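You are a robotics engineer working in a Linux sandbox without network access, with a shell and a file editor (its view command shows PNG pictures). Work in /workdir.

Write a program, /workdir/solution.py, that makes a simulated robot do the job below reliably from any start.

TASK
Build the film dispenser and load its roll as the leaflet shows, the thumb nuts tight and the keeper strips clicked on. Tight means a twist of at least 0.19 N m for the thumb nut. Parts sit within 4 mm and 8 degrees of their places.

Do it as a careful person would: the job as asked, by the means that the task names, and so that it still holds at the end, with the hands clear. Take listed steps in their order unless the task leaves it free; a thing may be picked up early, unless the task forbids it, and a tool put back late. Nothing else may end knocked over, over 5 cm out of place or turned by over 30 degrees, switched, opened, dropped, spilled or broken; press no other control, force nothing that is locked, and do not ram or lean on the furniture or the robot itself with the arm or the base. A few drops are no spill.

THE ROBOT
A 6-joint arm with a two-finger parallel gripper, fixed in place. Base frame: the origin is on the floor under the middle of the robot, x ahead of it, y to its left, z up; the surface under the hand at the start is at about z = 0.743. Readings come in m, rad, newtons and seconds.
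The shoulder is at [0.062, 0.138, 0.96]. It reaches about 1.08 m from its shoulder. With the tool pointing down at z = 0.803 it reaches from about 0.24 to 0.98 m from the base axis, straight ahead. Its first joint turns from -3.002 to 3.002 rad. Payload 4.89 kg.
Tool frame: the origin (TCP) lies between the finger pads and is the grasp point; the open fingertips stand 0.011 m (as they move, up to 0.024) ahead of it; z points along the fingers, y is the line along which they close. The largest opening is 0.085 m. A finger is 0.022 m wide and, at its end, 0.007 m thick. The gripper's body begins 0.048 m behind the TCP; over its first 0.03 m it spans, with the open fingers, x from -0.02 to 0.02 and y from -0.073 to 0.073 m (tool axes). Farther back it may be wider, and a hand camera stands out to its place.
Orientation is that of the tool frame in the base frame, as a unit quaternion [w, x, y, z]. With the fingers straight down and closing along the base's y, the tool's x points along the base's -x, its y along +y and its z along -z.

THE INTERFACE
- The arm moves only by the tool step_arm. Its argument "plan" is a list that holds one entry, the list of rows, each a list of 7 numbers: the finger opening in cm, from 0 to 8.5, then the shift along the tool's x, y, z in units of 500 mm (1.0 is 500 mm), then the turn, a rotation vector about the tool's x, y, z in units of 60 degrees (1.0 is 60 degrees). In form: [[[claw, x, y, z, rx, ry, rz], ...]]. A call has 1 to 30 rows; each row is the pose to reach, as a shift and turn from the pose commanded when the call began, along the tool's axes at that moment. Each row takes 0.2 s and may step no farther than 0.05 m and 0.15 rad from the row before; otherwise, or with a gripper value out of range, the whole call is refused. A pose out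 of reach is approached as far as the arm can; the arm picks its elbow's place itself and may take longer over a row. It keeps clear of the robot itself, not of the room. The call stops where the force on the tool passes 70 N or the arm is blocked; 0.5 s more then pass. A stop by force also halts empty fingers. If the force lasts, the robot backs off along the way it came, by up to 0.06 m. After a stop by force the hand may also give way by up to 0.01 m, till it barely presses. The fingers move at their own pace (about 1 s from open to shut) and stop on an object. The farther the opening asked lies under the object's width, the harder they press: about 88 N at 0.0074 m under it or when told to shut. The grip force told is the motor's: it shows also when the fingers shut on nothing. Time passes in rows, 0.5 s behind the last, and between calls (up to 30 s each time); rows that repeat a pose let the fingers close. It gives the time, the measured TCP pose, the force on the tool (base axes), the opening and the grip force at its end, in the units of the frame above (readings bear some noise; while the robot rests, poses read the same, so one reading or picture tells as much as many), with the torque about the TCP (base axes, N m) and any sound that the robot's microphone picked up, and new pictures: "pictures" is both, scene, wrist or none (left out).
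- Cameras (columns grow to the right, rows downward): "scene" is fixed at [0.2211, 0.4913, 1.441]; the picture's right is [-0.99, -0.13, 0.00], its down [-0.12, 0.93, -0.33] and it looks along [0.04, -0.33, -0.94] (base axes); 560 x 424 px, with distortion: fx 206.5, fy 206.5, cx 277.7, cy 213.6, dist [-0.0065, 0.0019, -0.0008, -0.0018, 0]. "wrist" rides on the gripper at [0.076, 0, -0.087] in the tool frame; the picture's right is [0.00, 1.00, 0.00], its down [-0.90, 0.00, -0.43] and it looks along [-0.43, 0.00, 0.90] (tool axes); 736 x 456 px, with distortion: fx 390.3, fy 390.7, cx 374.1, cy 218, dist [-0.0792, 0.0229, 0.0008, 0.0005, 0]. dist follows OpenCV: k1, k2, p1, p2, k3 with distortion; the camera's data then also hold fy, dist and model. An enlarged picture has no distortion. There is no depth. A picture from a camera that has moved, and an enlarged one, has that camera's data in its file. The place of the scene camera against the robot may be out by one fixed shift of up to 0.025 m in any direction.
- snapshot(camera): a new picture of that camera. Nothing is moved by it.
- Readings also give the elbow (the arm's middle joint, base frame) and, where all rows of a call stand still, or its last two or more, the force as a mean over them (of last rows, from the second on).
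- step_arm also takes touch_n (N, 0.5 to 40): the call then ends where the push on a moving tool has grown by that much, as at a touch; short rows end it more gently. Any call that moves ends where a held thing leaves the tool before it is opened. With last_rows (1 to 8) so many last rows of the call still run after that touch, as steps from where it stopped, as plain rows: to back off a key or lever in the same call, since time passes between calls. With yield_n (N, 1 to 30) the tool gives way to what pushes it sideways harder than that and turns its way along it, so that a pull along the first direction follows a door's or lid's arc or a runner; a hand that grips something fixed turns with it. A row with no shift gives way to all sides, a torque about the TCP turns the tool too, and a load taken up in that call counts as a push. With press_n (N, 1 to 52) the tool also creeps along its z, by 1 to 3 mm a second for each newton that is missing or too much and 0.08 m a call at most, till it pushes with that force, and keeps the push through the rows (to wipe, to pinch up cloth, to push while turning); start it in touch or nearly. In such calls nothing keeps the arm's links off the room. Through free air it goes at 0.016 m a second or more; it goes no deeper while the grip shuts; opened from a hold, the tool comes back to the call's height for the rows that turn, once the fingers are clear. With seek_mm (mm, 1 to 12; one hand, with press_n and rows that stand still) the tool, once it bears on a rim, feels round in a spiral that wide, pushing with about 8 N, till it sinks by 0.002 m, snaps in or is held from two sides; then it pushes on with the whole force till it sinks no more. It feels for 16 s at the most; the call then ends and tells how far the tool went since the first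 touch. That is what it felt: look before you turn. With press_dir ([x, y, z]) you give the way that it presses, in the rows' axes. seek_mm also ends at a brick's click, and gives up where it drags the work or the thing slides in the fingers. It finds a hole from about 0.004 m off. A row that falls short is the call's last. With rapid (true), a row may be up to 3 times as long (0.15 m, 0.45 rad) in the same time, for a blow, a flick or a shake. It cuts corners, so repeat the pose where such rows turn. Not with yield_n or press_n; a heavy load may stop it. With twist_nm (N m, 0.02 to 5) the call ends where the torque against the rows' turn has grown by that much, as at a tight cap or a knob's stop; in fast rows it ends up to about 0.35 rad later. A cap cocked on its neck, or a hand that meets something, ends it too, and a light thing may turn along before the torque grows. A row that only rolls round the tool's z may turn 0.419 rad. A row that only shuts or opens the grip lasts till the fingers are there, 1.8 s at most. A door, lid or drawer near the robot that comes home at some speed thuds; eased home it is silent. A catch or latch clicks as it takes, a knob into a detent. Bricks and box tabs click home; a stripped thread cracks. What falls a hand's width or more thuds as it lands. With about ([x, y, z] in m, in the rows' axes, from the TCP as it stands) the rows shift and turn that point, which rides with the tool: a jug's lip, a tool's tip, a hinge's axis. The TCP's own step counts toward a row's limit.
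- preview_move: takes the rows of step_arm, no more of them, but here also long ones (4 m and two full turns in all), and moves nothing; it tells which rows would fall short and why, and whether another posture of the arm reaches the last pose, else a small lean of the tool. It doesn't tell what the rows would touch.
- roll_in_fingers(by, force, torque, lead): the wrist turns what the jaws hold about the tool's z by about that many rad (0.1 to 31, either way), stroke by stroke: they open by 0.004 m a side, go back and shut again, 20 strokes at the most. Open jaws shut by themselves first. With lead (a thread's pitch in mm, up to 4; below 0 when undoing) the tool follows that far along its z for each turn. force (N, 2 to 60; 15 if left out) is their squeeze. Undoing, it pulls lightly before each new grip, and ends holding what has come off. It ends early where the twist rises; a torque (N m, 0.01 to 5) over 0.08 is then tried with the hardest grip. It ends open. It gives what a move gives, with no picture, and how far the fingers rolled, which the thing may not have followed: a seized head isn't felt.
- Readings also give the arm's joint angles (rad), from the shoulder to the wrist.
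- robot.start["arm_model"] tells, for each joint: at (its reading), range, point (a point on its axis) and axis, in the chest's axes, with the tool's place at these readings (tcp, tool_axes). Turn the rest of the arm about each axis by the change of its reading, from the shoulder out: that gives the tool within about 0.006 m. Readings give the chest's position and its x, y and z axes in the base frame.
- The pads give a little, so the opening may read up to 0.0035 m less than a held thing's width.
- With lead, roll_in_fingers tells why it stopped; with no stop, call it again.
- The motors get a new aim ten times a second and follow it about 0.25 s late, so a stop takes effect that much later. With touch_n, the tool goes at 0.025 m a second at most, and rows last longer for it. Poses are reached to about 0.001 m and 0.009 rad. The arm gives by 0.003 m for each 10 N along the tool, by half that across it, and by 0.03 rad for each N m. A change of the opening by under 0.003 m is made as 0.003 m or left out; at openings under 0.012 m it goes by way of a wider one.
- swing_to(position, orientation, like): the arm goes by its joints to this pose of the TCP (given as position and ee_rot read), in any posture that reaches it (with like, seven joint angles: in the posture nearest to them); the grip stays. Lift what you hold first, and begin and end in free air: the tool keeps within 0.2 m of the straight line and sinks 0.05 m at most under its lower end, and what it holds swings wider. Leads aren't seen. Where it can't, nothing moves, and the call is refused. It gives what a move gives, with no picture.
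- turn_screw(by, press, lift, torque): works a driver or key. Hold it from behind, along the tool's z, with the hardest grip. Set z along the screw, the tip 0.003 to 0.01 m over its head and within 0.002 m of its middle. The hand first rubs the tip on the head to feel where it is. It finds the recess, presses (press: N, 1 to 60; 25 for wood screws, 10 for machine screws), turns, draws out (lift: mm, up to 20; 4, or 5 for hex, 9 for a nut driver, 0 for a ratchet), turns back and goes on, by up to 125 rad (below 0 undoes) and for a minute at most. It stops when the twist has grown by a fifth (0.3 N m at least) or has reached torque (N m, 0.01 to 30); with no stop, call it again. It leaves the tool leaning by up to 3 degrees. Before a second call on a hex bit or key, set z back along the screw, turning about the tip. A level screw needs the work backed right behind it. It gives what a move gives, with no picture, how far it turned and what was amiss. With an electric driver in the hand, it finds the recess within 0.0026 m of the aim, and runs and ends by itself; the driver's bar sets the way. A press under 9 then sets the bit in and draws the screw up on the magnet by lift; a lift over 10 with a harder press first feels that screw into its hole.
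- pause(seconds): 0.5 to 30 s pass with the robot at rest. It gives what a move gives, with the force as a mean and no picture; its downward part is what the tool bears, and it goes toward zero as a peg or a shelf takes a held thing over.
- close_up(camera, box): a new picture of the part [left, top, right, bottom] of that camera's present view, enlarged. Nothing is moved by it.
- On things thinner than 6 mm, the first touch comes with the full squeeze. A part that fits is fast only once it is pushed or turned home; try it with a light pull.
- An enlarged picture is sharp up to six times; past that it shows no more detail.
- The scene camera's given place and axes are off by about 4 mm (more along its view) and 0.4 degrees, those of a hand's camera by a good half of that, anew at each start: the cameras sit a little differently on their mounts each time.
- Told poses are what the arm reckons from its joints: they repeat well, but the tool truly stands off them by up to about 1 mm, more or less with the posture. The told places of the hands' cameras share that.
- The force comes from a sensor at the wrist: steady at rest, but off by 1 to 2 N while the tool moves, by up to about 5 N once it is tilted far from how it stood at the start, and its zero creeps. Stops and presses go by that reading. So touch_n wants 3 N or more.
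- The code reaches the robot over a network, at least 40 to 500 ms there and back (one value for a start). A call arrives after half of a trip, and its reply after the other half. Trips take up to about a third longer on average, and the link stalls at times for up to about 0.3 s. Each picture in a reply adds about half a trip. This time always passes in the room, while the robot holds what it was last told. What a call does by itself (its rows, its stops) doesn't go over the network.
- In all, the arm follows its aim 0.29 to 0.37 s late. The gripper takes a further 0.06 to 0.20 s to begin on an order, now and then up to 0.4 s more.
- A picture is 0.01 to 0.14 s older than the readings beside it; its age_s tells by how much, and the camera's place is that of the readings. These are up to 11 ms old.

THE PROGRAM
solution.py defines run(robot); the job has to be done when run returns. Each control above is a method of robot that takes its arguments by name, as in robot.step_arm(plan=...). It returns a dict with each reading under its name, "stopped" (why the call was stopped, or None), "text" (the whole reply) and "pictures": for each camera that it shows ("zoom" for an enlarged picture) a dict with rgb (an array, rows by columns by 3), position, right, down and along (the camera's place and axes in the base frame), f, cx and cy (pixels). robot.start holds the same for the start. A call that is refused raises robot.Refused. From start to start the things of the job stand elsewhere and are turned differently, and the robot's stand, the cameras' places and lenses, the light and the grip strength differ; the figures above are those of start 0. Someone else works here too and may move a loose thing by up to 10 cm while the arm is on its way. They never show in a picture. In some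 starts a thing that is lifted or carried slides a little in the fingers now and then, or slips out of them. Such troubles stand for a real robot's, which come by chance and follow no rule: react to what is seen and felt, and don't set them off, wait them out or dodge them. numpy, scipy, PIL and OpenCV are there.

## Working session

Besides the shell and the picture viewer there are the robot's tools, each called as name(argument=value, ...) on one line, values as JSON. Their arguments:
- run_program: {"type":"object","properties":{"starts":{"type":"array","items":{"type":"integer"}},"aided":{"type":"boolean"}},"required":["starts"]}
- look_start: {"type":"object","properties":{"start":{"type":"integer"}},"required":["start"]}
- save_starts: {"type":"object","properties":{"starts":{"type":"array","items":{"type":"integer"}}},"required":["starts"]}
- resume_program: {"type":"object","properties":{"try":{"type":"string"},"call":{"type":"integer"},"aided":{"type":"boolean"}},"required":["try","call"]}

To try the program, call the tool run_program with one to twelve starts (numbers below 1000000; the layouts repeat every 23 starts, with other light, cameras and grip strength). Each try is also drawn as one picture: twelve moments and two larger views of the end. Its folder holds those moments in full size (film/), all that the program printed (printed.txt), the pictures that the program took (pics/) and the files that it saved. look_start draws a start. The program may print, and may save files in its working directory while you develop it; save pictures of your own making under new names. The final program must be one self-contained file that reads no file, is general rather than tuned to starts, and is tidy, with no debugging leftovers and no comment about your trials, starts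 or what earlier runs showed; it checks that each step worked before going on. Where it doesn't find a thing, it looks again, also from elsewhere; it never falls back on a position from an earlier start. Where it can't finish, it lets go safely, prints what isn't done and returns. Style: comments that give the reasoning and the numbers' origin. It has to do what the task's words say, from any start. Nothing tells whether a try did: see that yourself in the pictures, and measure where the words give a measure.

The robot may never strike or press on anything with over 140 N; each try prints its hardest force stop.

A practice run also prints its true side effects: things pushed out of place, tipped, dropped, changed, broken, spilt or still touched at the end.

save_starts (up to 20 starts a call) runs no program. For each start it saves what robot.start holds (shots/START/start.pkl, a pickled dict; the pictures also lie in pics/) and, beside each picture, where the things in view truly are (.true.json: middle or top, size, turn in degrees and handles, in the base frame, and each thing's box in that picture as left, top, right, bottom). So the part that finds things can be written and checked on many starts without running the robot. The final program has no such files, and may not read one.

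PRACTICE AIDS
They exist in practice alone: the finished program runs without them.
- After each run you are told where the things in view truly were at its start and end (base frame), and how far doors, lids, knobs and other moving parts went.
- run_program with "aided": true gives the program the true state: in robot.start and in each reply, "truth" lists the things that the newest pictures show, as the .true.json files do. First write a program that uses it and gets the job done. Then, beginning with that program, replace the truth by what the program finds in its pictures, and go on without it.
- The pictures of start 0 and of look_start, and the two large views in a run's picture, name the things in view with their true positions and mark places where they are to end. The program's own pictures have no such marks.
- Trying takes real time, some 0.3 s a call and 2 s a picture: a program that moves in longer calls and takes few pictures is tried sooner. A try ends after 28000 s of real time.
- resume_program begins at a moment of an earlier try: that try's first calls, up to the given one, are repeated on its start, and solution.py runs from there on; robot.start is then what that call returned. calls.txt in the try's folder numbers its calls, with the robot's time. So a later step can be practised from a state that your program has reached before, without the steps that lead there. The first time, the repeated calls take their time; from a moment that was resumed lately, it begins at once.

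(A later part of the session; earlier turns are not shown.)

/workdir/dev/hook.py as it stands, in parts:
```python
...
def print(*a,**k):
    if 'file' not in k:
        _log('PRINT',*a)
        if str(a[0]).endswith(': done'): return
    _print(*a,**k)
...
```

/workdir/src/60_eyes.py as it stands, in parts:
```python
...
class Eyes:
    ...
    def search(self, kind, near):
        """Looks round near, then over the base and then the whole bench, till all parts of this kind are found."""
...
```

```bash
cd /workdir; for s in 9 20 24 16; do echo == $s; awk '/PRINT dish: done/{f=1} f' runs/030_start$s/log.txt | grep -E 'sees_fitted|ends|sees ' | head -75 | grep -E 'roller|bar|roll' | cut -c1-150 | head -30; done; grep -n "def fit_ends" -A22 src/45_finding.py
```

```text
== 9
[751 1398s]   fit sees_fitted roller 1.00/1.00 n 40 [ 0.   0.9  0.   0.   0.2 -0.9] err [-0.6  0.5  0.5] tilt 0 pic [746]
[751 1398s]   ends roller 0.80/0.80 15 6.9 err [-4.3  6.4  0.5] tilt 0
[751 1398s]  sees rear roller False
[751 1398s]   fit sees_fitted roller 1.00/1.00 n 40 [ 0.1  0.8  0.   0.  -0.3  1.4] err [-0.6  0.6  0.5] tilt 0 pic [749]
[751 1398s]   ends roller 0.65/0.71 17 10.6 err [ 5.1 -8.4  0.5] tilt 0
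[751 1398s]  sees rear roller False
[751 1398s]   fit sees_fitted roller 0.91/0.93 n 44 [-0.5  0.7  0.   0.   0.1  0.9] err [-0.2  0.2  0.5] tilt 0 pic [751]
[751 1398s]   ends roller 1.00/1.00 8 1.1 err [-0.8  1.2  0.5] tilt 0
[751 1398s]  sees rear roller True
[751 1398s]   fit sees_fitted roller 0.98/1.00 n 41 [-0.5 -0.8  0.1 -0.   0.4  0.3] err [0.2 0.3 0.5] tilt 0 pic [746]
[751 1398s]   ends roller 0.73/0.73 15 4.9 err [-2.4  4.4  0.5] tilt 0
[751 1398s]  sees front roller False
[751 1398s]   fit sees_fitted roller 0.88/0.98 n 42 [-0.1 -0.8 -0.   0.   0.1 -2. ] err [-0.   0.6  0.4] tilt 0 pic [749]
[751 1398s]   ends roller 0.88/1.00 8 3.6 err [-1.9  3.7  0.4] tilt 0
[751 1398s]  sees front roller False
[751 1398s]   fit sees_fitted roller 0.00/0.00 n 1 [-0.   2.4 -0.2  0.  -0.4 -1.6] err [-2.7 -1.   0.3] tilt 0 pic [751]
[751 1398s]  sees front roller None
[754 1405s]   fit sees_fitted roller 0.89/0.98 n 44 [ 0.2 -0.8 -0.   0.  -0.1  2.8] err [-0.   0.4  0.4] tilt 0 pic [754]
[754 1405s]   ends roller 0.42/0.50 12 12.1 err [ 6.4 -9.8  0.4] tilt 0
[754 1405s]  sees front roller False
[757 1412s]   fit sees_fitted roller 0.98/1.00 n 43 [-0.4 -0.8 -0.   0.   0.3 -1.4] err [0.  0.6 0.4] tilt 0 pic [757]
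[757 1412s]   ends roller 0.57/0.61 28 17.5 err [  9.3 -14.3   0.4] tilt 0
[757 1412s]  sees front roller False
[759 1417s]   fit sees_fitted roller 0.00/0.00 n 0 [ 0.   1.2 -0.1  0.  -0.2 -0.8] err [-1.7 -0.5  0.4] tilt 0 pic [759]
[759 1417s]  sees front roller None
[764 1452s]   ends roller 1.00/1.00 16 0.2 err [0.3 0.7 0.7] tilt 0
[898 1676s]   ends roller 0.44/0.56 18 10.2 err [ -1.6   3.  -11.2] tilt 0
[1032 1906s]   ends roller 0.50/0.54 24 6.8 err [ -0.1   0.9 -11. ] tilt 0
[1166 2135s]   ends roller 0.56/0.56 16 6.6 err [ -0.5   1.8 -10.5] tilt 0
[1300 2358s]   ends roller 0.42/0.54 24 11.0 err [  0.    0.9 -13. ] tilt 0
== 20
[742 1597s]   fit sees_fitted roller 0.97/0.97 n 40 [ 0.  -0.1 -0.   0.  -0.8  3.5] err [-0.5  0.9 -0.5] tilt 0 pic [737]
[742 1597s]   ends roller 0.80/0.80 15 7.3 err [-4.5  7.  -0.5] tilt 0
[742 1597s]  sees rear roller False
[742 1597s]   fit sees_fitted roller 0.97/0.97 n 40 [ 0.   0.   0.   0.   0.5 -2.6] err [-0.4  0.9 -0.5] tilt 0 pic [740]
[742 1597s]   ends roller 0.80/0.80 15 7.4 err [ 3.5 -5.3 -0.5] tilt 0
[742 1597s]  sees rear roller False
[742 1597s]   fit sees_fitted roller 0.00/0.00 n 0 [0. 0. 0. 0. 0. 0.] err [-0.5  0.9 -0.5] tilt 0 pic [742]
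[742 1597s]  sees rear roller None
[745 1604s]   fit sees_fitted roller 0.89/0.96 n 45 [ 0.6  0.6  0.1  0.  -0.8  8. ] err [-0.1  0.3 -0.4] tilt 0 pic [745]
[745 1604s]   ends roller 0.24/0.33 21 28.2 err [ 15.2 -23.4  -0.4] tilt 0
[745 1604s]  sees rear roller False
[748 1612s]   fit sees_fitted roller 0.98/0.98 n 43 [ 0.5  0.7 -0.1 -0.  -0.3 -4.1] err [-0.4  1.3 -0.5] tilt 0 pic [748]
[748 1612s]   ends roller 0.54/0.54 13 6.0 err [-3.6  6.4 -0.5] tilt 0
[748 1612s]  sees rear roller False
[750 1618s]   fit sees_fitted roller 0.00/0.00 n 0 [ 0.  -1.3 -0.1  0.  -0.3  1.1] err [-2.   0.3 -0.6] tilt 0 pic [750]
[750 1618s]  sees rear roller None
[755 1654s]   ends roller 0.89/0.89 18 0.0 err [ 0.1  1.1 -0.8] tilt 0
[927 1985s]   ends roller 0.95/1.00 22 0.1 err [ 0.2  1.7 -2.4] tilt 0
[1058 2243s]   ends roller 0.61/0.72 18 0.5 err [  0.7   2.8 -15.4] tilt 0
[1189 2500s]   ends roller 0.56/0.69 16 1.1 err [  0.7   3.4 -15.8] tilt 0
== 24
[734 1655s]   fit sees_fitted roller 0.97/0.97 n 40 [-0.   0.4  0.   0.  -1.7  7.8] err [-0.5  0.4 -0.3] tilt 0 pic [729]
[734 1655s]   ends roller 0.78/0.78 9 3.7 err [ 2.1 -2.3 -0.3] tilt 0
[734 1655s]  sees rear roller False
[734 1655s]   fit sees_fitted roller 0.97/0.97 n 40 [ 0.   0.4  0.   0.   0.9 -3.8] err [-0.5  0.4 -0.3] tilt 0 pic [732]
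[734 1655s]   ends roller 0.89/0.89 9 3.7 err [-2.9  3.1 -0.3] tilt 0
[734 1655s]  sees rear roller False
[734 1655s]   fit sees_fitted roller 0.00/0.00 n 0 [0. 0. 0. 0. 0. 0.] err [-0.7  0.2 -0.3] tilt 0 pic [734]
[734 1655s]  sees rear roller None
[737 1662s]   fit sees_fitted roller 0.81/0.94 n 47 [ 0.4  0.7  0.1  0.  -0.5  1.1] err [-0.4 -0.4 -0.3] tilt 0 pic [737]
[737 1662s]   ends roller 0.21/0.43 14 23.9 err [ 15.8 -18.   -0.2] tilt 0
[737 1662s]  sees rear roller False
[740 1670s]   fit sees_fitted roller 0.93/0.96 n 46 [ 0.3  0.8 -0.  -0.  -0.2 -3.4] err [-0.5  0.5 -0.4] tilt 0 pic [740]
[740 1670s]   ends roller 0.43/0.43 14 9.1 err [ 5.6 -6.3 -0.4] tilt 0
[740 1670s]  sees rear roller False
[742 1675s]   fit sees_fitted roller 0.00/0.00 n 1 [ 0.  -1.6 -0.1  0.  -0.4  1.2] err [-2.  -1.  -0.4] tilt 0 pic [742]
[742 1675s]  sees rear roller None
[747 1712s]   ends roller 0.89/0.89 18 0.3 err [ 0.7  0.3 -0.2] tilt 0
[876 1970s]   ends roller 1.00/1.00 24 0.1 err [ 0.1  0.7 -1.8] tilt 0
[1005 2228s]   ends roller 0.50/0.69 16 2.7 err [ -1.    1.5 -13.5] tilt 0
[1134 2487s]   ends roller 0.50/0.50 24 3.1 err [  0.4   0.1 -12.3] tilt 0
[1263 2745s]   ends roller 0.83/0.92 24 0.1 err [ 0.4  0.7 -2.3] tilt 0
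== 16
[762 1499s]   fit sees_fitted roller 0.95/0.97 n 40 [ 0.  -0.3 -0.   0.  -0.6  2.8] err [-1.1 -0.4 -1.1] tilt 13 pic [757]
[762 1499s]   ends roller 0.78/0.78 9 3.7 err [ 1.5 -3.  -1.1] tilt 13
[762 1499s]  sees rear roller False
[762 1499s]   fit sees_fitted roller 0.97/0.97 n 40 [ 0.   0.2  0.   0.   0.1 -0.6] err [-0.7 -0.1 -1.1] tilt 13 pic [760]
[762 1499s]   ends roller 0.92/0.92 13 5.4 err [ 3.1 -3.8 -1.1] tilt 13
[762 1499s]  sees rear roller False
[762 1499s]   fit sees_fitted roller 0.00/0.00 n 0 [0. 0. 0. 0. 0. 0.] err [-0.9 -0.2 -1.1] tilt 13 pic [762]
[762 1499s]  sees rear roller None
[765 1506s]   fit sees_fitted roller 0.91/0.96 n 46 [ 0.2  0.8  0.   0.  -0.4  6.8] err [-0.4 -0.3 -1.1] tilt 13 pic [765]
[765 1506s]   ends roller 0.75/0.75 8 0.1 err [-0.4 -0.4 -1.1] tilt 13
[765 1506s]  sees rear roller True
[765 1506s]   fit sees_fitted roller 0.98/1.00 n 41 [-0.1 -0.5 -0.   0.   0.1  1.7] err [-0.9 -0.8 -1.1] tilt 22 pic [757]
[765 1506s]   ends roller 0.30/0.40 10 11.0 err [ 6.9 -8.5 -1.1] tilt 22
[765 1506s]  sees front roller False
[765 1506s]   fit sees_fitted roller 0.98/0.98 n 42 [-0.  -0.2 -0.   0.  -0.1  2.5] err [-0.6 -0.6 -1.1] tilt 22 pic [760]
[765 1506s]   ends roller 0.90/0.90 10 3.8 err [-3.4  2.  -1.1] tilt 22
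[765 1506s]  sees front roller False
[765 1506s]   fit sees_fitted roller 0.93/0.96 n 45 [-1.1  0.6  0.2  0.  -0.1  1.1] err [-0.8  0.7 -0.9] tilt 22 pic [762]
[765 1506s]   ends roller 0.88/1.00 8 0.2 err [-0.7  0.6 -0.9] tilt 22
[765 1506s]  sees front roller True
[765 1506s]   fit sees_fitted bar 0.73/0.86 n 79 [-0.2  0.   0.7 -0.2 -0.9  3.5] err [-0.7  0.3 -0.6] tilt 0 pic [757]
[765 1506s]  sees rear bar None
[765 1506s]   fit sees_fitted bar 0.53/0.94 n 81 [ 1.4  0.   1.6 -0.9 -1.6  0.3] err [ 0.4 -0.8  0.3] tilt 0 pic [760]
[765 1506s]  sees rear bar None
[765 1506s]   fit sees_fitted bar 0.93/0.94 n 80 [ 0.4  0.   1.9 -0.6 -0.6  0.7] err [-0.3 -0.1  0.5] tilt 0 pic [762]
[765 1506s]  sees rear bar None
[765 1506s]   fit sees_fitted bar 0.79/0.79 n 78 [ 0.9  0.   0.   0.  -1.  -2.5] err [-0.5 -1.  -1.3] tilt 0 pic [757]
[765 1506s]  sees front bar None
[765 1506s]   fit sees_fitted bar 0.80/0.80 n 81 [ 0.4  0.  -0.1  0.1 -0.3 -4.3] err [-0.8 -0.7 -1.5] tilt 0 pic [760]
[765 1506s]  sees front bar None
252:def fit_ends(rod, pictures, others=()):
253-    """A rod's flanks fit wherever it lies along them, so its ends are sought apart, up to 30 mm either way."""
254-    ends = [Body(rod.kind, rod.pose @ shift(x=along), rod.scale, ROD_ENDS[rod.kind]) for along in np.arange(-7, 8) * 4 * MM]
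255-    return max((Fit(end, pictures, (1.5 * MM, 0, 0, 0, 0, 0), others) for end in ends),
256-               key=lambda fit: np.sqrt(fit.count) * (fit.support + fit.presence - 0.5))
257-
258-
259-def fit_closely(guess, pictures, maps, world):
260-    """A part's pose from two close views. It is taken to lie flat unless another pose fits clearly better."""
261-    def worth(fit):
262-        sunk = fit.body.bounds[0][2] < world.table - 4 * MM
263-        return fit.support + min(cover(*view, fit.body) for view in zip(pictures, maps)) - sunk
264-
265-    kind, scale, others = guess.kind, guess.scale, world.fixed()
266-    views = with_maps(pictures, maps, kind)
267-    spin = 0.03 * (kind not in ROUND or abs(guess.pose[2, 2]) < 0.9)
268-    free = Fit(guess, views, (4 * MM, 3 * MM, 5 * MM, 0.06 * (kind not in RODS), 0.06, spin), others, guess.level_frame)
269-    if free.presence < 0.7 or worth(free) < 1.25:
270-        fits = [fit_lying(kind, lie, place, scale, views, others, True) for lie in LIES[kind]
271-                for place in places_aloft(lying(kind, lie, scale), guess.middle, pictures, maps, world)]
272-        free = max([free, *fits], key=worth)
273-    if kind in RODS:
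274-        free = Fit(guess.at(fit_ends(free.body, views, others).body.pose), views, (MM, MM, MM, 0, 0.01, 0.01), others)
```

```bash
cd /workdir; cat > dev/m1.py <<'E'
import re,sys,glob,collections,numpy as np
pres=collections.defaultdict(list); res=collections.defaultdict(collections.Counter)
for run in sys.argv[1:]:
    final=False; last=None; tw=[]; feels=[]; lows=collections.defaultdict(list)
    for l in open(run+'/log.txt'):
        if 'PRINT dish: done' in l: final=True
        if "doesn't seem" in l and final: break
        m=re.search(r'fit sees_fitted (\w+) ([\d.]+)/([\d.]+)',l)
        if m: last=(m[1],float(m[3]))
        m=re.search(r' sees (.*) (True|False|None)',l)
        if m:
            res[last[0],final][m[2]]+=1
            if m[2]!='None': pres[last[0],final].append(last[1])
        m=re.search(r' feel (\S+)',l)
        if m: feels.append(m[1])
    print(run,'feel',' '.join(feels))
for k in sorted(res): print(k,dict(res[k]),np.round(np.percentile(pres[k] or [0],[0,10,50]),2))
E
python3 dev/m1.py runs/030_*; grep -E "press_n': 8\}|twist_nm|feel|PRINT" runs/030_start20/log.txt | sed -n 1,120p | awk '{ if ($0 ~ /Mz/) { match($0,/Mz [-0-9.]+/); printf "%s%s ", ($0 ~ /twist/ ? "T":""), substr($0,RSTART+3,RLENGTH-3)} else print "\n" $0 }' | cut -c1-400
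```

```text
runs/030_start16 feel 0.3 0.4 0.5 0.7 0.9
runs/030_start20 feel -0.8 0.2 0.6 0.6 1.0
runs/030_start22 feel -0.3 0.8 0.7 0.6 0.6
runs/030_start24 feel 1.0 0.4 0.6 0.4 0.3
runs/030_start26 feel 0.1 0.3 0.5 0.6 0.8
runs/030_start28 feel -1.0 0.3 0.7 0.2 0.5
runs/030_start29 feel 0.7 0.7 1.0 0.3 0.7
runs/030_start37 feel 0.4 0.9 0.7 0.8 0.7
runs/030_start40 feel 0.2 0.6 0.7 0.8 0.7
runs/030_start9 feel -0.2 0.8 0.5 0.6 0.6
('bar', False) {'True': 20} [0.65 0.75 0.86]
('bar', True) {'None': 24} [0. 0. 0.]
('cheek', False) {'True': 20} [0.8  0.83 0.86]
('cheek', True) {'None': 60} [0. 0. 0.]
('dish', False) {'True': 10} [0.91 0.94 0.95]
('dish', True) {'True': 12} [0.83 0.84 0.92]
('keeper', False) {'True': 20} [0.88 0.89 0.94]
('keeper', True) {'True': 24} [0.85 0.88 0.94]
('nut', False) {'True': 40} [0.85 0.88 0.94]
('nut', True) {'None': 25, 'True': 95} [0.69 0.72 0.85]
('post', False) {'True': 10} [0.71 0.77 0.88]
('post', True) {'None': 12} [0. 0. 0.]
('roll', False) {'True': 10} [0.92 0.92 0.93]
('roll', True) {'True': 12} [0.88 0.88 0.94]
('roller', False) {'True': 20} [0.9  0.91 0.92]
('roller', True) {'False': 44, 'None': 16, 'True': 10} [0.93 0.95 0.97]

[51 81s]  feel -0.8

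[74 146s] PRINT left cheek: done

[120 251s] PRINT right cheek: done
T0.01 T0.0 T0.01 T0.03 T-0.03 T0.02 T0.02 T-0.17 0.15 0.04 0.09 0.18 0.26 0.39 0.4 
[182 414s]  feel 0.2

[185 419s] PRINT rear left nut: done
T0.01 T0.01 T0.02 T0.02 T0.01 T0.01 T-0.02 T-0.16 0.12 0.05 0.23 0.25 0.32 0.43 
[250 581s]  feel 0.6

[253 586s] PRINT front left nut: done
T0.02 T0.01 T0.0 T0.03 T0.03 T0.02 T0.0 T-0.17 0.09 0.13 0.17 0.3 0.27 0.34 
[326 761s]  feel 0.6

[329 766s] PRINT rear right nut: done
T0.0 T0.04 T0.01 T0.02 T0.03 T0.02 T0.02 T-0.18 0.21 0.0 0.07 -0.02 0.02 0.31 0.34 0.5 
[431 1004s]  feel 1.0

[434 1008s] PRINT front right nut: done

[464 1061s] PRINT rear roller: done

[498 1128s] PRINT front roller: done

[525 1183s] PRINT rear bar: done

[586 1307s] PRINT front bar: done

[614 1359s] PRINT left keeper: done

[651 1427s] PRINT right keeper: done

[680 1480s] PRINT film roll: done

[706 1532s] PRINT post: done

[734 1580s] PRINT dish: done

[750 1618s] PRINT rear roller: it doesn't seem to be in its place

[755 1654s] PRINT rear roller: the roller is not where it seemed to be

[839 1801s] PRINT rear roller: no roller was found

[880 1873s] PRINT rear roller: no roller was found

[927 1985s] PRINT rear roller: the roller is not where it seemed to be

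[1011 2131s] PRINT rear roller: no roller was found

[1058 2243s] PRINT rear roller: the roller is not where it seemed to be

[1142 2388s] PRINT rear roller: no roller was found

[1189 2500s] PRINT rear roller: the roller is not where it seemed to be

[1273 2644s] PRINT rear roller: no roller was found

[1273 2644s] PRINT rear roller: giving up

[1276 2649s] PRINT Not done: rear roller
```

```bash
cd /workdir; cat src/50_arm.py src/55_world.py src/70_grips.py
```

```text
# --------------------------------------------------------------------------
# The arm.
# --------------------------------------------------------------------------

WIDE_OPEN = 0.085
ROW_TIME = 0.2
MAX_ROLL = 2.85  # of the last joint, which ends at 2.96 rad


class Setback(Exception):
    """A step didn't work out; the caller may look again and retry."""


class Lost(Setback):
    """A part is no longer where it was; part gives its last known pose."""

    def __init__(self, message, part):
        super().__init__(message)
        self.part = part


class Arm:
    """Moves the tool between poses and keeps track of the commanded one, to which rows refer."""

    def __init__(self, robot):
        self.robot = robot
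        model = robot.start["arm_model"]
        points, axes = np.array(model["point"]), np.array(model["axis"])
        self.shoulder = points[0] + robot.start["chest position"]
        self.full_stretch = sum(length(np.cross(points[b] - points[a], axes[1])) for a, b in ((1, 3), (3, 4)))
        self.side_offset = (points[5] - points[0]) @ axes[1]
        self.wrist_link = abs((points[6] - points[5]) @ axes[5])
        self.hand_link = (model["tcp"] - points[5]) @ axes[6]
        self.opening = min(robot.start["width"], WIDE_OPEN)
        self.force_zero, self.held_width, self.sounds = np.zeros(3), 0.0, []
        self.wrist_shape = Shape()
        self.wrist_shape.box((-60, -60 - self.side_offset / MM, -60), (60 + self.wrist_link / MM, 60, 60))
        self.note(robot.start)
        self.commanded = self.pose

    def note(self, reply):
        w, x, y, z = reply["ee_rot"]
        self.pose = make_pose(reply["position"], Rotation.from_quat([x, y, z, w]).as_matrix())
        self.force = np.array(reply.get("mean force", reply["force"])) - self.force_zero
        self.width, self.reply = reply["width"], reply
        self.sounds += [line for line in reply["text"].splitlines() if line.startswith("heard")]
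        return reply

    @property
    def place(self):
        return self.pose[:3, 3]

    def outward(self, place):
        return unit((place - self.shoulder) * (1, 1, 0))

    def radius(self, place):
        return length((place - self.shoulder)[..., :2])

    def _wrist(self, place, pointing):
        """The tool's x axis with the last joint at zero, and the span from shoulder to wrist."""
        knuckle = place - self.hand_link * pointing - self.shoulder
        swing = bearing(knuckle) - np.arcsin(min(self.side_offset / length(knuckle[:2]), 1))
        zero = unit(np.cross(level(swing + np.pi / 2), pointing))
        wrist = knuckle + self.wrist_link * zero
        return zero, np.hypot(wrist @ level(swing), wrist[2])

    def pose_with(self, place, pointing, roll):
        zero = self._wrist(place, pointing)[0]
        return make_pose(place, np.column_stack([zero, np.cross(pointing, zero), pointing])) @ turn(z=roll)

    def roll_of(self, pose):
        zero = self._wrist(pose[:3, 3], pose[:3, 2])[0]
        return np.arctan2(-zero @ pose[:3, 1], zero @ pose[:3, 0])

    def reaches(self, pose, spare=0.003):
        span = self._wrist(pose[:3, 3], pose[:3, 2])[1]
        return 0.2 < span < self.full_stretch - spare and abs(self.roll_of(pose)) < MAX_ROLL

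    def between(self, start, goal, shares):
        """Poses on the straight way; the last joint turns evenly, so it never meets its ends."""
        first, last = self.roll_of(start), self.roll_of(goal)
        return [self.pose_with((1 - s) * start[:3, 3] + s * goal[:3, 3],
                               unit((1 - s) * start[:3, 2] + s * goal[:3, 2]), (1 - s) * first + s * last)
                for s in shares]

    def way(self, start, goal, speed):
        """Rows from start to goal, each within the limits of 0.05 m and 0.15 rad."""
        count = int(np.ceil(length(goal[:3, 3] - start[:3, 3]) / min(speed * ROW_TIME, 0.049))) or 1
        while True:
            poses = self.between(start, goal, np.arange(count + 1) / count)
            worst = max(length(rotation_vector(inverse(a) @ b)) for a, b in zip(poses, poses[1:]))
            if worst < 0.14:
                return poses[1:]
            count = int(count * worst / 0.14) + 1

    def rows(self, poses, openings=None, **options):
        """One step_arm call through these poses."""
        openings = openings or [self.opening] * len(poses)
        steps = [inverse(self.commanded) @ pose for pose in poses]
        # Rows are carried out to 0.1 mm; rounding them here keeps the bookkeeping exact.
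        steps = [np.concatenate([step[:3, 3], rotation_vector(step)]).round(4) for step in steps]
        plan = [[100 * float(opening), *(step[:3] / 0.5).tolist(), *(step[3:] / (60 * DEG)).tolist()]
                for opening, step in zip(openings, steps)]
        reply = self.note(self.robot.step_arm(plan=[plan], **options))
        self.opening = openings[-1]
        self.commanded = self.commanded @ nudge(steps[-1])
        self.reconcile()
        return reply

    def spin(self, roll, opening, pace=0.4, **options):
        """Sets the fingers to this opening and then turns the last joint to roll, by pace (rad) a row."""
        angle = roll - self.roll_of(self.commanded)
        angles = np.linspace(0, angle, int(np.ceil(abs(angle) / pace)) + 1)
        plan = [[100 * float(opening), 0, 0, 0, 0, 0, float(a) / (60 * DEG)] for a in angles]
        reply = self.note(self.robot.step_arm(plan=[plan], **options))
        self.opening, self.commanded = opening, self.commanded @ turn(z=angle)
        self.reconcile()
        return reply

    def reconcile(self):
        """Takes the commanded pose from the readings where a stop or a press has changed it.

        The arm gives by 0.3 mm per newton along the tool and half that across it. Differences
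        within its dead band (0.6 mm, 0.007 rad) say nothing."""
        give = self.pose[:3, :3].T @ self.force * (0.15 * MM, 0.15 * MM, 0.3 * MM)
        error = inverse(self.commanded) @ self.pose @ shift(*-give * (length(self.force) > 3))
        moved, turned = error[:3, 3], rotation_vector(error)
        self.commanded = self.commanded @ nudge([*moved * (np.abs(moved) > 0.8 * MM),
                                                 *turned * (np.abs(turned) > 0.008)])

    def move(self, *goals, speed=0.245, rest=0, **options):
        """Goes through the goals and rests for some rows. Returns why it stopped early, if it did."""
        poses = [self.commanded]
        for goal in goals:
            poses += self.way(poses[-1], goal, speed)
        poses = poses[1:] + poses[-1:] * rest
        while poses:
            # A call has 30 rows, and a rotation vector flips over at half a turn.
            count = sum(1 for _ in itertools.takewhile(
                lambda pose: length(rotation_vector(inverse(self.commanded) @ pose)) < 2.4, poses[:30]))
            stopped = self.rows(poses[:count], **options)["stopped"]
            if stopped:
                return stopped
            poses = poses[count:]
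        return None

    def settle(self, goal):
        """Goes to goal as exactly as the dead band allows."""
        self.move(goal, speed=0.05, rest=1)
        for _ in range(3):
            error = goal[:3, 3] - self.place
            if length(error[:2]) < 0.45 * MM:
                break
            self.move(shift(*error[:2]) @ self.commanded, rest=1)

    def set_opening(self, opening):
        self.rows([self.commanded] * 2, [float(np.clip(opening, 0, WIDE_OPEN))] * 2)

    def tare(self):
        """Takes the present force, read at rest in free air, as zero."""
        self.force_zero, self.force = self.force_zero + self.force, np.zeros(3)

    def hand(self, pose, opening=None):
        opening = self.width if opening is None else opening
        return Body("hand", pose, MM, hand_shape(int(round(opening / MM))))

    def wrist(self, pose):
        """The wrist's joints, which don't roll with the tool."""
        knuckle = pose @ turn(z=-self.roll_of(pose)) @ shift(z=-self.hand_link)
        return Body("wrist", knuckle, MM, self.wrist_shape)


# --------------------------------------------------------------------------
# What stands where, and moving about between it.
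# --------------------------------------------------------------------------

TABLE_GUESS = 0.743  # as the task gives it; the fingertips feel the true height
SURE = 0.3           # sightings that a part's edges bear out score over this, mere guesses under it


class World:
    def __init__(self):
        self.base = self.rest = self.outline = None
        # Until the leaflet has been seen, anything up to its height may be in the way.
        unknown = Shape()
        unknown.box((-2, -2, 0), (2, 2, 0.29))
        self.leaflet = Body("leaflet", shift(z=TABLE_GUESS), 1.0, unknown)
        self.loose = {}    # part: how well it was seen
        self.fitted = {}   # name of the step: its part, in the base's frame
        self.held = None   # in the tool's frame

    @property
    def table(self):
        return self.base.place[2] if self.base else TABLE_GUESS

    def enter(self, step):
        self.fitted[step.name] = step.seat(self.base.at(np.eye(4)))
        self.loose = {part: seen for part, seen in self.loose.items()
                      if self.missing()[part.kind] and not (part.kind == step.kind and step.holds(self.base, part))}

    def on_base(self):
        return [part.moved(self.base.pose) for part in self.fitted.values()]

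    def floor(self, point):
        """The height of the plate or the table under this point."""
        over = (np.abs(self.base.to_own(point)[:2]) < (BASE.half_length, BASE.half_width)).all()
        return self.table + over * BASE.top * self.base.scale

    def inside_edge(self, point):
        """How far the point is inside the table's edge."""
        return cv2.pointPolygonTest(self.outline, (float(point[0]), float(point[1])), True)

    def fixed(self):
        return [body for body in (self.base, self.leaflet, *self.on_base()) if body]

    def obstacles(self, but=None):
        return [body for body in (*self.fixed(), *self.loose, self.rest) if body and body is not but]

    def missing(self):
        """How many parts of each kind are neither fitted nor held."""
        placed = [part.kind for part in (*self.fitted.values(), self.held) if part]
        return collections.Counter(step.kind for step in STEPS) - collections.Counter(placed)

    def likeliest(self, kind):
        parts = sorted((part for part in self.loose if part.kind == kind), key=self.loose.get, reverse=True)
        return parts[:self.missing()[kind]]

    def all_found(self, *kinds):
        return all(sum(self.loose[part] > SURE for part in self.likeliest(kind)) == self.missing()[kind]
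                   for kind in kinds)

    def add(self, part, quality):
        """Enters a sighting, unless a better one claims its place. Mere guesses go once they aren't needed."""
        rivals = [other for other in self.loose if same_place(part, other)]
        if all(self.loose[other] <= quality for other in rivals):
            self.loose = {other: seen for other, seen in self.loose.items() if other not in rivals}
            self.loose[part] = quality
        if self.all_found(part.kind):
            self.loose = {other: seen for other, seen in self.loose.items() if seen > SURE or other.kind != part.kind}


class Pilot:
    """Takes the hand, and what it holds, from pose to pose without touching anything."""

    def __init__(self, arm, world):
        self.arm, self.world = arm, world

    def bodies(self, pose, opening=None):
        held = [self.world.held.moved(pose)] if self.world.held else []
        return [self.arm.hand(pose, opening), self.arm.wrist(pose), *held]

    def free(self, pose, gap, opening=None):
        return (self.arm.reaches(pose, 0.001) and self.arm.radius(pose[:3, 3]) > 0.25
                and clearance(self.bodies(pose, opening), self.world.obstacles(), gap) >= gap)

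    def height(self, pose):
        """How high the lowest point of the hand and its load is over the table."""
        return min(body.bounds[0][2] for body in self.bodies(pose, 0.0)) - self.world.table

    def at_height(self, pose, height):
        """The pose brought to that height, and drawn in if the arm's reach demands it."""
        pose = raised(pose, height - self.height(pose))
        for _ in range(30):
            if self.arm.reaches(pose):
                break
            pose = shift(*-5 * MM * self.arm.outward(pose[:3, 3])) @ pose
        return pose

    def profile(self, poses, floors, opening):
        """The least heights, none under its floor, at which these poses clear everything, or None."""
        heights = []
        for pose, floor in zip(poses, floors):
            trials = floor + np.array([0, 0.012, 0.024, 0.036, 0.05, 0.065, 0.085, 0.11, 0.15, 0.2, 0.26, 0.32])
            heights.append(next((h for h in trials if self.free(self.at_height(pose, h), 13 * MM, opening)), None))
            if heights[-1] is None:
                return None
        # The arm lags and cuts corners, so it rises a row early, and by no more than 25 mm a row.
        rows = np.arange(len(poses))
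        return (np.array(heights) - 25 * MM * np.maximum(np.abs(rows - rows[:, None]) - 1, 0)).max(1)

    def route(self, goal, opening):
        """Poses of a free way from above the tool to above goal: straight, or bent to keep low.

        A part is carried low and over the table, so that a fall would do little harm. While some
        part's place is unknown, and with an empty hand, the way is higher than any part."""
        arm, world, start = self.arm, self.world, self.arm.commanded
        low = 0.022 if world.held and world.all_found(*LIES) else 0.065
        half, span = arm.between(start, goal, [0.5])[0], (goal - start)[:3, 3] * (1, 1, 0)
        routes = []
        for bend in (0, 0.25, -0.25, 0.5, -0.5):
            corner = shift(*bend * np.cross(UP, span)) @ half
            poses = [start, *arm.way(start, corner, 0.12), *arm.way(corner, goal, 0.12)]
            if bend and world.held and world.inside_edge(corner[:3, 3]) < 0.08:
                continue
            heights = self.profile(poses, [low if world.held else max(low, self.height(pose)) for pose in poses], opening)
            if heights is not None:
                heights[[0, -1]] = np.maximum(heights[[0, -1]], (self.height(start), self.height(goal)))
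                routes.append(((heights ** 2).sum(), [self.at_height(*entry) for entry in zip(poses, heights)]))
                if not world.held or length(span) < 0.1:
                    break
        if not routes:
            raise Setback("there is no free way")
        return min(routes, key=lambda entry: entry[0])[1]

    def travel(self, goal, opening=None):
        """Goes to goal and rests there. Empty fingers go to this opening on the way."""
        arm, held = self.arm, self.world.held
        opening = None if held else opening
        first, *across = self.route(goal, opening)
        if length(first[:3, 3] - arm.commanded[:3, 3]) > 2 * MM:
            self.leg(first, speed=0.12)
        arm.opening = arm.opening if opening is None else opening
        # An empty hand goes twice as fast.
        across = across if held else across[::-2][::-1]
        if length(across[-1][:3, 3] - goal[:3, 3]) > 2 * MM:
            self.leg(*across)
            self.leg(goal, speed=0.12, rest=2)
        else:
            self.leg(*across[:-1], goal, rest=2)
        if opening is not None and abs(arm.width - opening) > 3 * MM:
            arm.set_opening(opening)

    def leg(self, *goals, **options):
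        stopped = self.arm.move(*goals, **options)
        self.check_hold()
        if stopped:
            raise Setback(f"the arm was stopped: {stopped}")

    def check_hold(self):
        held = self.world.held
        if held and (self.arm.reply["gripper_force"] < 5 or self.arm.width < self.arm.held_width - 2.5 * MM):
            self.world.held = None
            raise Lost(f"the {held.kind} slipped out of the fingers", held.moved(self.arm.pose))


# --------------------------------------------------------------------------
# Choosing grips.
# --------------------------------------------------------------------------

# squeeze: how far under the part's width the fingers are sent (mm; 3 give about 25 N, 7 about 65 N).
# rim, rest: how far above its seat the part stops if it misses its place, and if it finds it
# but is not yet pressed or screwed home (the kit's mm). lean: the most that the tool may lean
# against the part while fitting it (degrees).
Handling = collections.namedtuple("Handling", "squeeze rim rest lean")
HANDLING = {
    "cheek": Handling(7, BASE.stud_top - BASE.top, 0, 12),
    "nut": Handling(6, BASE.stud_top - BASE.top - CHEEK.foot, 7, 25),
    "roller": Handling(7, CHEEK.top - CHEEK.roller_floor + ROLLER.radius - ROLLER.pin_radius, 0, 12),
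    "bar": Handling(8, CHEEK.top - CHEEK.bar_floor + BAR.radius - BAR.pin_radius, 0, 12),
    "keeper": Handling(9, KEEPER.pocket, 1.4, 0),
    "roll": Handling(3.5, 22, 0, 25),
    "post": Handling(8, BASE.socket_top - BASE.top, 2, 25),
    "dish": Handling(5, POST.top - POST.shoulder, 0, 25),
}

# cost ranks the grips; fits tells whether the part can be fitted in this grip or has to be set
# down and taken anew.
Grip = collections.namedtuple("Grip", "cost part pose width opening fits")


def pinches(part):
    """Where to pinch a part: (cost, place of the fingertips, closing direction, width, good for fitting)."""
    x, y, z = part.pose[:3, :3].T
    kind, scale = part.kind, part.scale
    if kind in RODS:
        rod, across = RODS[kind], unit(np.cross(UP, x))
        # The camera can measure a held rod only if one end is right under it, 72 mm from the TCP.
        best = rod.half_length * scale - 72 * MM
        for way, off, tilt in itertools.product((1, -1), np.arange(-6, 5) * 12 * MM, (0, 14, -14, 28, -28)):
            if abs(best + off) < rod.half_body * scale - 12 * MM:
                closing = turn(*x * tilt * DEG)[:3, :3] @ across
                tip = part.place - way * (best + off) * x - (2.5 * MM + 0.12 * rod.radius * scale) * np.cross(x, closing)
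                yield (abs(off) / 0.04 + abs(tilt) / 20, tip, way * closing, 2 * rod.radius * scale,
                       -MM < off < 0.03)
    elif kind == "cheek" and upright(part):
        tab = (CHEEK.roller_slot + CHEEK.bar_slot) / 2
        for way, along in itertools.product((1, -1), (0, tab, -tab)):
            tip = part.to_world((along, CHEEK.wall / 2 - CHEEK.half_width, CHEEK.top - 18))
            yield abs(along) / tab, tip, way * y, CHEEK.wall * scale, along == 0
    elif kind == "cheek":
        for way in (1, -1):
            yield 0, part.to_world((0, CHEEK.half_width - 18, CHEEK.foot / 2)), way * z, CHEEK.foot * scale, False
    elif kind == "keeper":
        wide, tall = 2 * KEEPER.half_width * scale, KEEPER.top * scale
        closing, wide, tall = (y, wide, tall) if abs(y[2]) < 0.7 else (z, tall, wide)
        for way, along in itertools.product((1, -1), (0, 20, -20, 45, -45)):
            # One that has to be turned over is taken by its upper edge, which leaves the hand room to lean.
            tip = part.to_world((along, 0, KEEPER.top / 2)) + (3 * MM - tall / 2 if upright(part) else 1.5 * MM) * UP
            yield abs(along) / 40, tip, way * closing, wide, upright(part) and along == 0
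    else:
        radius, height = {"nut": (NUT.radius, 4.5), "post": (POST.radius, 16), "dish": (DISH.radius, 6)}[kind]
        tip = part.to_world((0, 0, height)) if upright(part) else part.middle - 5 * MM * UP
        if abs(z[2]) > 0.7:
            closings = [unit(np.cross(z, level(angle))) for angle in np.arange(24) * 15 * DEG]
        else:
            closings = [way * unit(np.cross(z, UP)) for way in (1, -1)]
        for closing in closings:
            if 2 * radius * scale < WIDE_OPEN - 4 * MM:
                yield 0, tip, closing, 2 * radius * scale, upright(part)
            if kind == "dish" and upright(part):
                # The flat finger bridges the wall's hollow side, which makes the wall 2 mm thicker.
                wall = (DISH.radius - DISH.inner) * scale + 2 * MM
                yield 1, tip + 3 * MM * z + (radius * scale - wall / 2) * closing, closing, wall, True


def drawn_back(pose, by):
    """The tool's pose moved up between its finger pads' planes."""
    closing = pose[:3, 1]
    return shift(*by * unit(UP - closing[2] * closing)) @ pose


def in_hand(part, tool):
    """The part in the tool's frame. A round one is spun about its axis to stand square to the fingers."""
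    pose = inverse(tool) @ part.pose
    if part.kind in RODS:
        pose = pose @ turn(x=np.arctan2(pose[2, 1], -pose[2, 2]))
    elif part.kind in ROUND:
        pose = pose @ turn(z=np.arctan2(-pose[1, 0], pose[1, 1]))
    return part.at(pose)


class Planner:
    def __init__(self, pilot):
        self.pilot, self.arm, self.world = pilot, pilot.arm, pilot.world

    def room(self, pose, width, opening, but=None):
        """The hand's least gap to other things (6 mm at most) as it comes to this pose and shuts to width."""
        hands = [self.arm.hand(drawn_back(pose, by), wide) for by, wide in ((15 * MM, opening), (0, opening), (0, width))]
        return clearance([*hands, self.arm.wrist(pose)], self.world.obstacles(but), 6 * MM)

    def workable(self, pose, width):
        """Whether the arm reaches the pose and the approach to it, and stays off the table."""
        arm = self.arm
        return (arm.reaches(pose) and arm.reaches(drawn_back(pose, 45 * MM)) and
                min(body.bounds[0][2] for body in (arm.hand(pose, width), arm.wrist(pose))) > self.world.table + 1.2 * MM)

    def placing(self, step, held, width):
        """(tool's pose in the seat's frame, opening to let go) for the best way to fit a held part, or None."""
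        arm, seat = self.arm, step.seat(self.world.base).pose
        turns = {"cheek": 1, **dict.fromkeys(ROUND, 24)}.get(step.kind, 2)
        ways = [(abs(tilt) / 10, turn(z=2 * np.pi * k / turns) @ turn(x=tilt * DEG) @ inverse(held.pose))
                for k in range(turns) for tilt in ((0, 12, -12, 24, -24) if step.kind in RODS else (0,))]
        for _, way in sorted(ways, key=lambda entry: entry[0] + 0.2 * abs(arm.roll_of(seat @ entry[1]))):
            if self.workable(seat @ way, width):
                for gap, least in ((12 * MM, 3 * MM), (5 * MM, 0)):
                    if self.room(seat @ way, width, min(width + gap, WIDE_OPEN)) > least:
                        return way, min(width + gap, WIDE_OPEN)
        return None

    def grip(self, part, step, failed=()):
        """The best grip on a part for this step, or None. Grips near the failed poses rank low."""
        options = []
        for (cost, tip, closing, width, fits), lean in itertools.product(pinches(part), (0, 12, -12, 25, -25, 36, -36, 44, -44)):
            pointing = unit(closing[2] * closing - UP)
            # A leaning finger is raised so that its lower corner, 11 mm off its middle, goes no deeper.
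            pose = (make_pose(tip, np.column_stack([np.cross(closing, pointing), closing, pointing]))
                    @ shift(z=-11 * MM * abs(np.sin(lean * DEG))) @ turn(y=lean * DEG) @ shift(z=-fingertip(width)))
            if self.arm.reaches(pose):
                if part.kind in ROUND and not upright(part):
                    # The nearer to its top side it is taken, the farther the hand can turn it up.
                    cost += 10 * (1 + pose[:3, 2] @ part.pose[:3, 2])
                else:
                    cost += (lean / 20) ** 2 + abs(lean) / 20
                cost += 0.15 * abs(self.arm.roll_of(pose))
                cost += sum(1.5 * np.exp(-length(pose[:3, 3] - other[:3, 3]) / 0.02 - length(pose[:3, 1] - other[:3, 1]))
                            for other in failed)
                options.append(Grip(cost, part, pose, width, None, fits and abs(lean) <= HANDLING[part.kind].lean))
        best = Grip(30, *[None] * 5)
        for grip in sorted(options, key=lambda grip: grip.cost):
            if grip.cost + 4 * (not grip.fits) >= best.cost or not self.workable(grip.pose, grip.width):
                continue
            tight, opening = min((max(0.0, 4 * MM - self.room(grip.pose, grip.width, opening, part)) / MM + narrow, opening)
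                                 for narrow, gap in ((0, 18 * MM), (0.3, 11 * MM), (1, 6 * MM))
                                 for opening in [min(grip.width + gap, WIDE_OPEN)]
                                 if narrow == 1 or self.workable(grip.pose, opening))
            if grip.cost + tight < best.cost:
                fits = grip.fits and self.placing(step, in_hand(part, grip.pose), grip.width) is not None
                grip = grip._replace(cost=grip.cost + tight + 4 * (not fits), opening=opening, fits=fits)
                best = min(best, grip, key=lambda grip: grip.cost)
        return best if best.part else None

    def best_lie(self, width):
        """The held part on the plane z = 0, as near upright as the hand can bring it without touching that plane.

        Let go there, it falls onto the nearest face, so a part that was upside down takes two goes.
        One that has slid up between the pads is let go a few millimetres over the plane."""
        held = self.world.held
        axis = np.eye(3)[1 if held.kind in ROUND else 0]
        for drop, tilt, way in itertools.product((3 * MM, 15 * MM), np.arange(0, 181, 4) * DEG, (1, -1)):
            part = lying(held.kind, turn(*way * tilt * axis), held.scale)
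            pose = part.pose @ inverse(held.pose)
            hand = self.arm.hand(pose, width)
            lift = max(0.0, MM - hand.bounds[0][2], 4 * MM - hand.skin[hand.to_own(hand.skin)[:, 2] < -20, 2].min())
            if pose[2, 2] < -0.5 and lift < drop:
                return part.at(raised(part.pose, lift))
        raise Setback("the part can't be set down")

    def setting_down(self, width):
        """The tool's pose that puts the held part on a free and handy spot of the table."""
        arm, world, held = self.arm, self.world, self.world.held
        resting = self.best_lie(width)
        spots = [arm.shoulder * (1, 1, 0) + radius * level(bearing(arm.outward(arm.place)) + swing * DEG) + world.table * UP
                 for radius in np.arange(0.45, 0.87, 0.04) for swing in range(-90, 91, 3)]
        spots = sorted((spot for spot in spots if world.inside_edge(spot) > 0.07), key=lambda spot: length(spot - arm.place))
        for gap, spot in itertools.product((35 * MM, 22 * MM, 10 * MM), spots):
            if min(body.distance(spot[None])[0] for body in world.obstacles()) < gap:
                continue
            parts = [resting.moved(shift(*spot) @ turn(z=angle)) for angle in np.arange(12) * 30 * DEG]
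            for part in sorted(parts, key=lambda part: abs(arm.roll_of(part.pose @ inverse(held.pose)))):
                pose = part.pose @ inverse(held.pose)
                if (arm.reaches(drawn_back(pose, 0.06), 0.02) and arm.wrist(pose).bounds[0][2] > world.table + 0.01
                        and clearance([part], world.obstacles(), gap) >= gap
                        and min(map(world.inside_edge, part.skin[::20])) > gap
                        and self.room(pose, width, width + 12 * MM) > 5 * MM):
                    return pose
        raise Setback("there is no room to set the part down")
```

```bash
cd /workdir; grep -l crack runs/*/log.txt; df -h . | tail -1; cat > dev/m2.py <<'E'
import re,sys,glob,numpy as np
for f in sorted(sum((glob.glob(p+'/log.txt') for p in sys.argv[1:]),[])):
    L=open(f).read().split('\n')
    for i,l in enumerate(L):
        if 'PRINT' in l and 'slipped' in l:
            j=max(k for k in range(i) if "touch_n': 6" in L[k]); p=lambda s:np.array(re.search(r'\} \[([^\]]*)\]',s)[1].split(),float); t=lambda s:np.array(re.match(r'\[(\d+) (\d+)s',s).groups(),int)
            k=max(k for k in range(i) if 'step_arm' in L[k])
            print(f.split('/')[1],l.split('PRINT')[1].split(':')[0],'calls,s',t(L[k])-t(L[j]),'moved',np.round(p(L[k])-p(L[j])),'left' in L[k])
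E
python3 dev/m2.py 'runs/02[6-9]*' 'runs/030*'
```

```text
/dev/vda        252G  5.3G   76G   7% /
027_start5  front roller calls,s [5 7] moved [-4. -6. 29.] True
027_start6  right cheek calls,s [ 8 13] moved [ 176. -392.   80.] True
027_start9  front roller calls,s [6 8] moved [ 1. -1. 30.] True
028_start14  right cheek calls,s [4 7] moved [ 86. -94.  34.] True
028_start14  rear right nut calls,s [4 8] moved [  95. -162.   23.] True
028_start17  front left nut calls,s [ 4 11] moved [ 283. -222.   58.] True
028_start17  rear roller calls,s [3 6] moved [ 0.  0. 22.] True
028_start19  left cheek calls,s [5 8] moved [  49. -116.   50.] True
028_start6  front bar calls,s [4 7] moved [ 0. -0. 24.] True
028_start9  rear bar calls,s [4 6] moved [-48.  96.  34.] True
030_start28  rear left nut calls,s [ 7 12] moved [ 276. -154.   42.] True
030_start28  post calls,s [ 8 14] moved [ 315. -208.   46.] True
030_start29  rear right nut calls,s [4 9] moved [288.  23.  23.] True
030_start40  right cheek calls,s [ 4 10] moved [ 349. -313.   48.] True
030_start9  front roller calls,s [4 6] moved [ 0.  0. 22.] True
030_start9  front roller calls,s [ 7 11] moved [-59.  19.  23.] True
```

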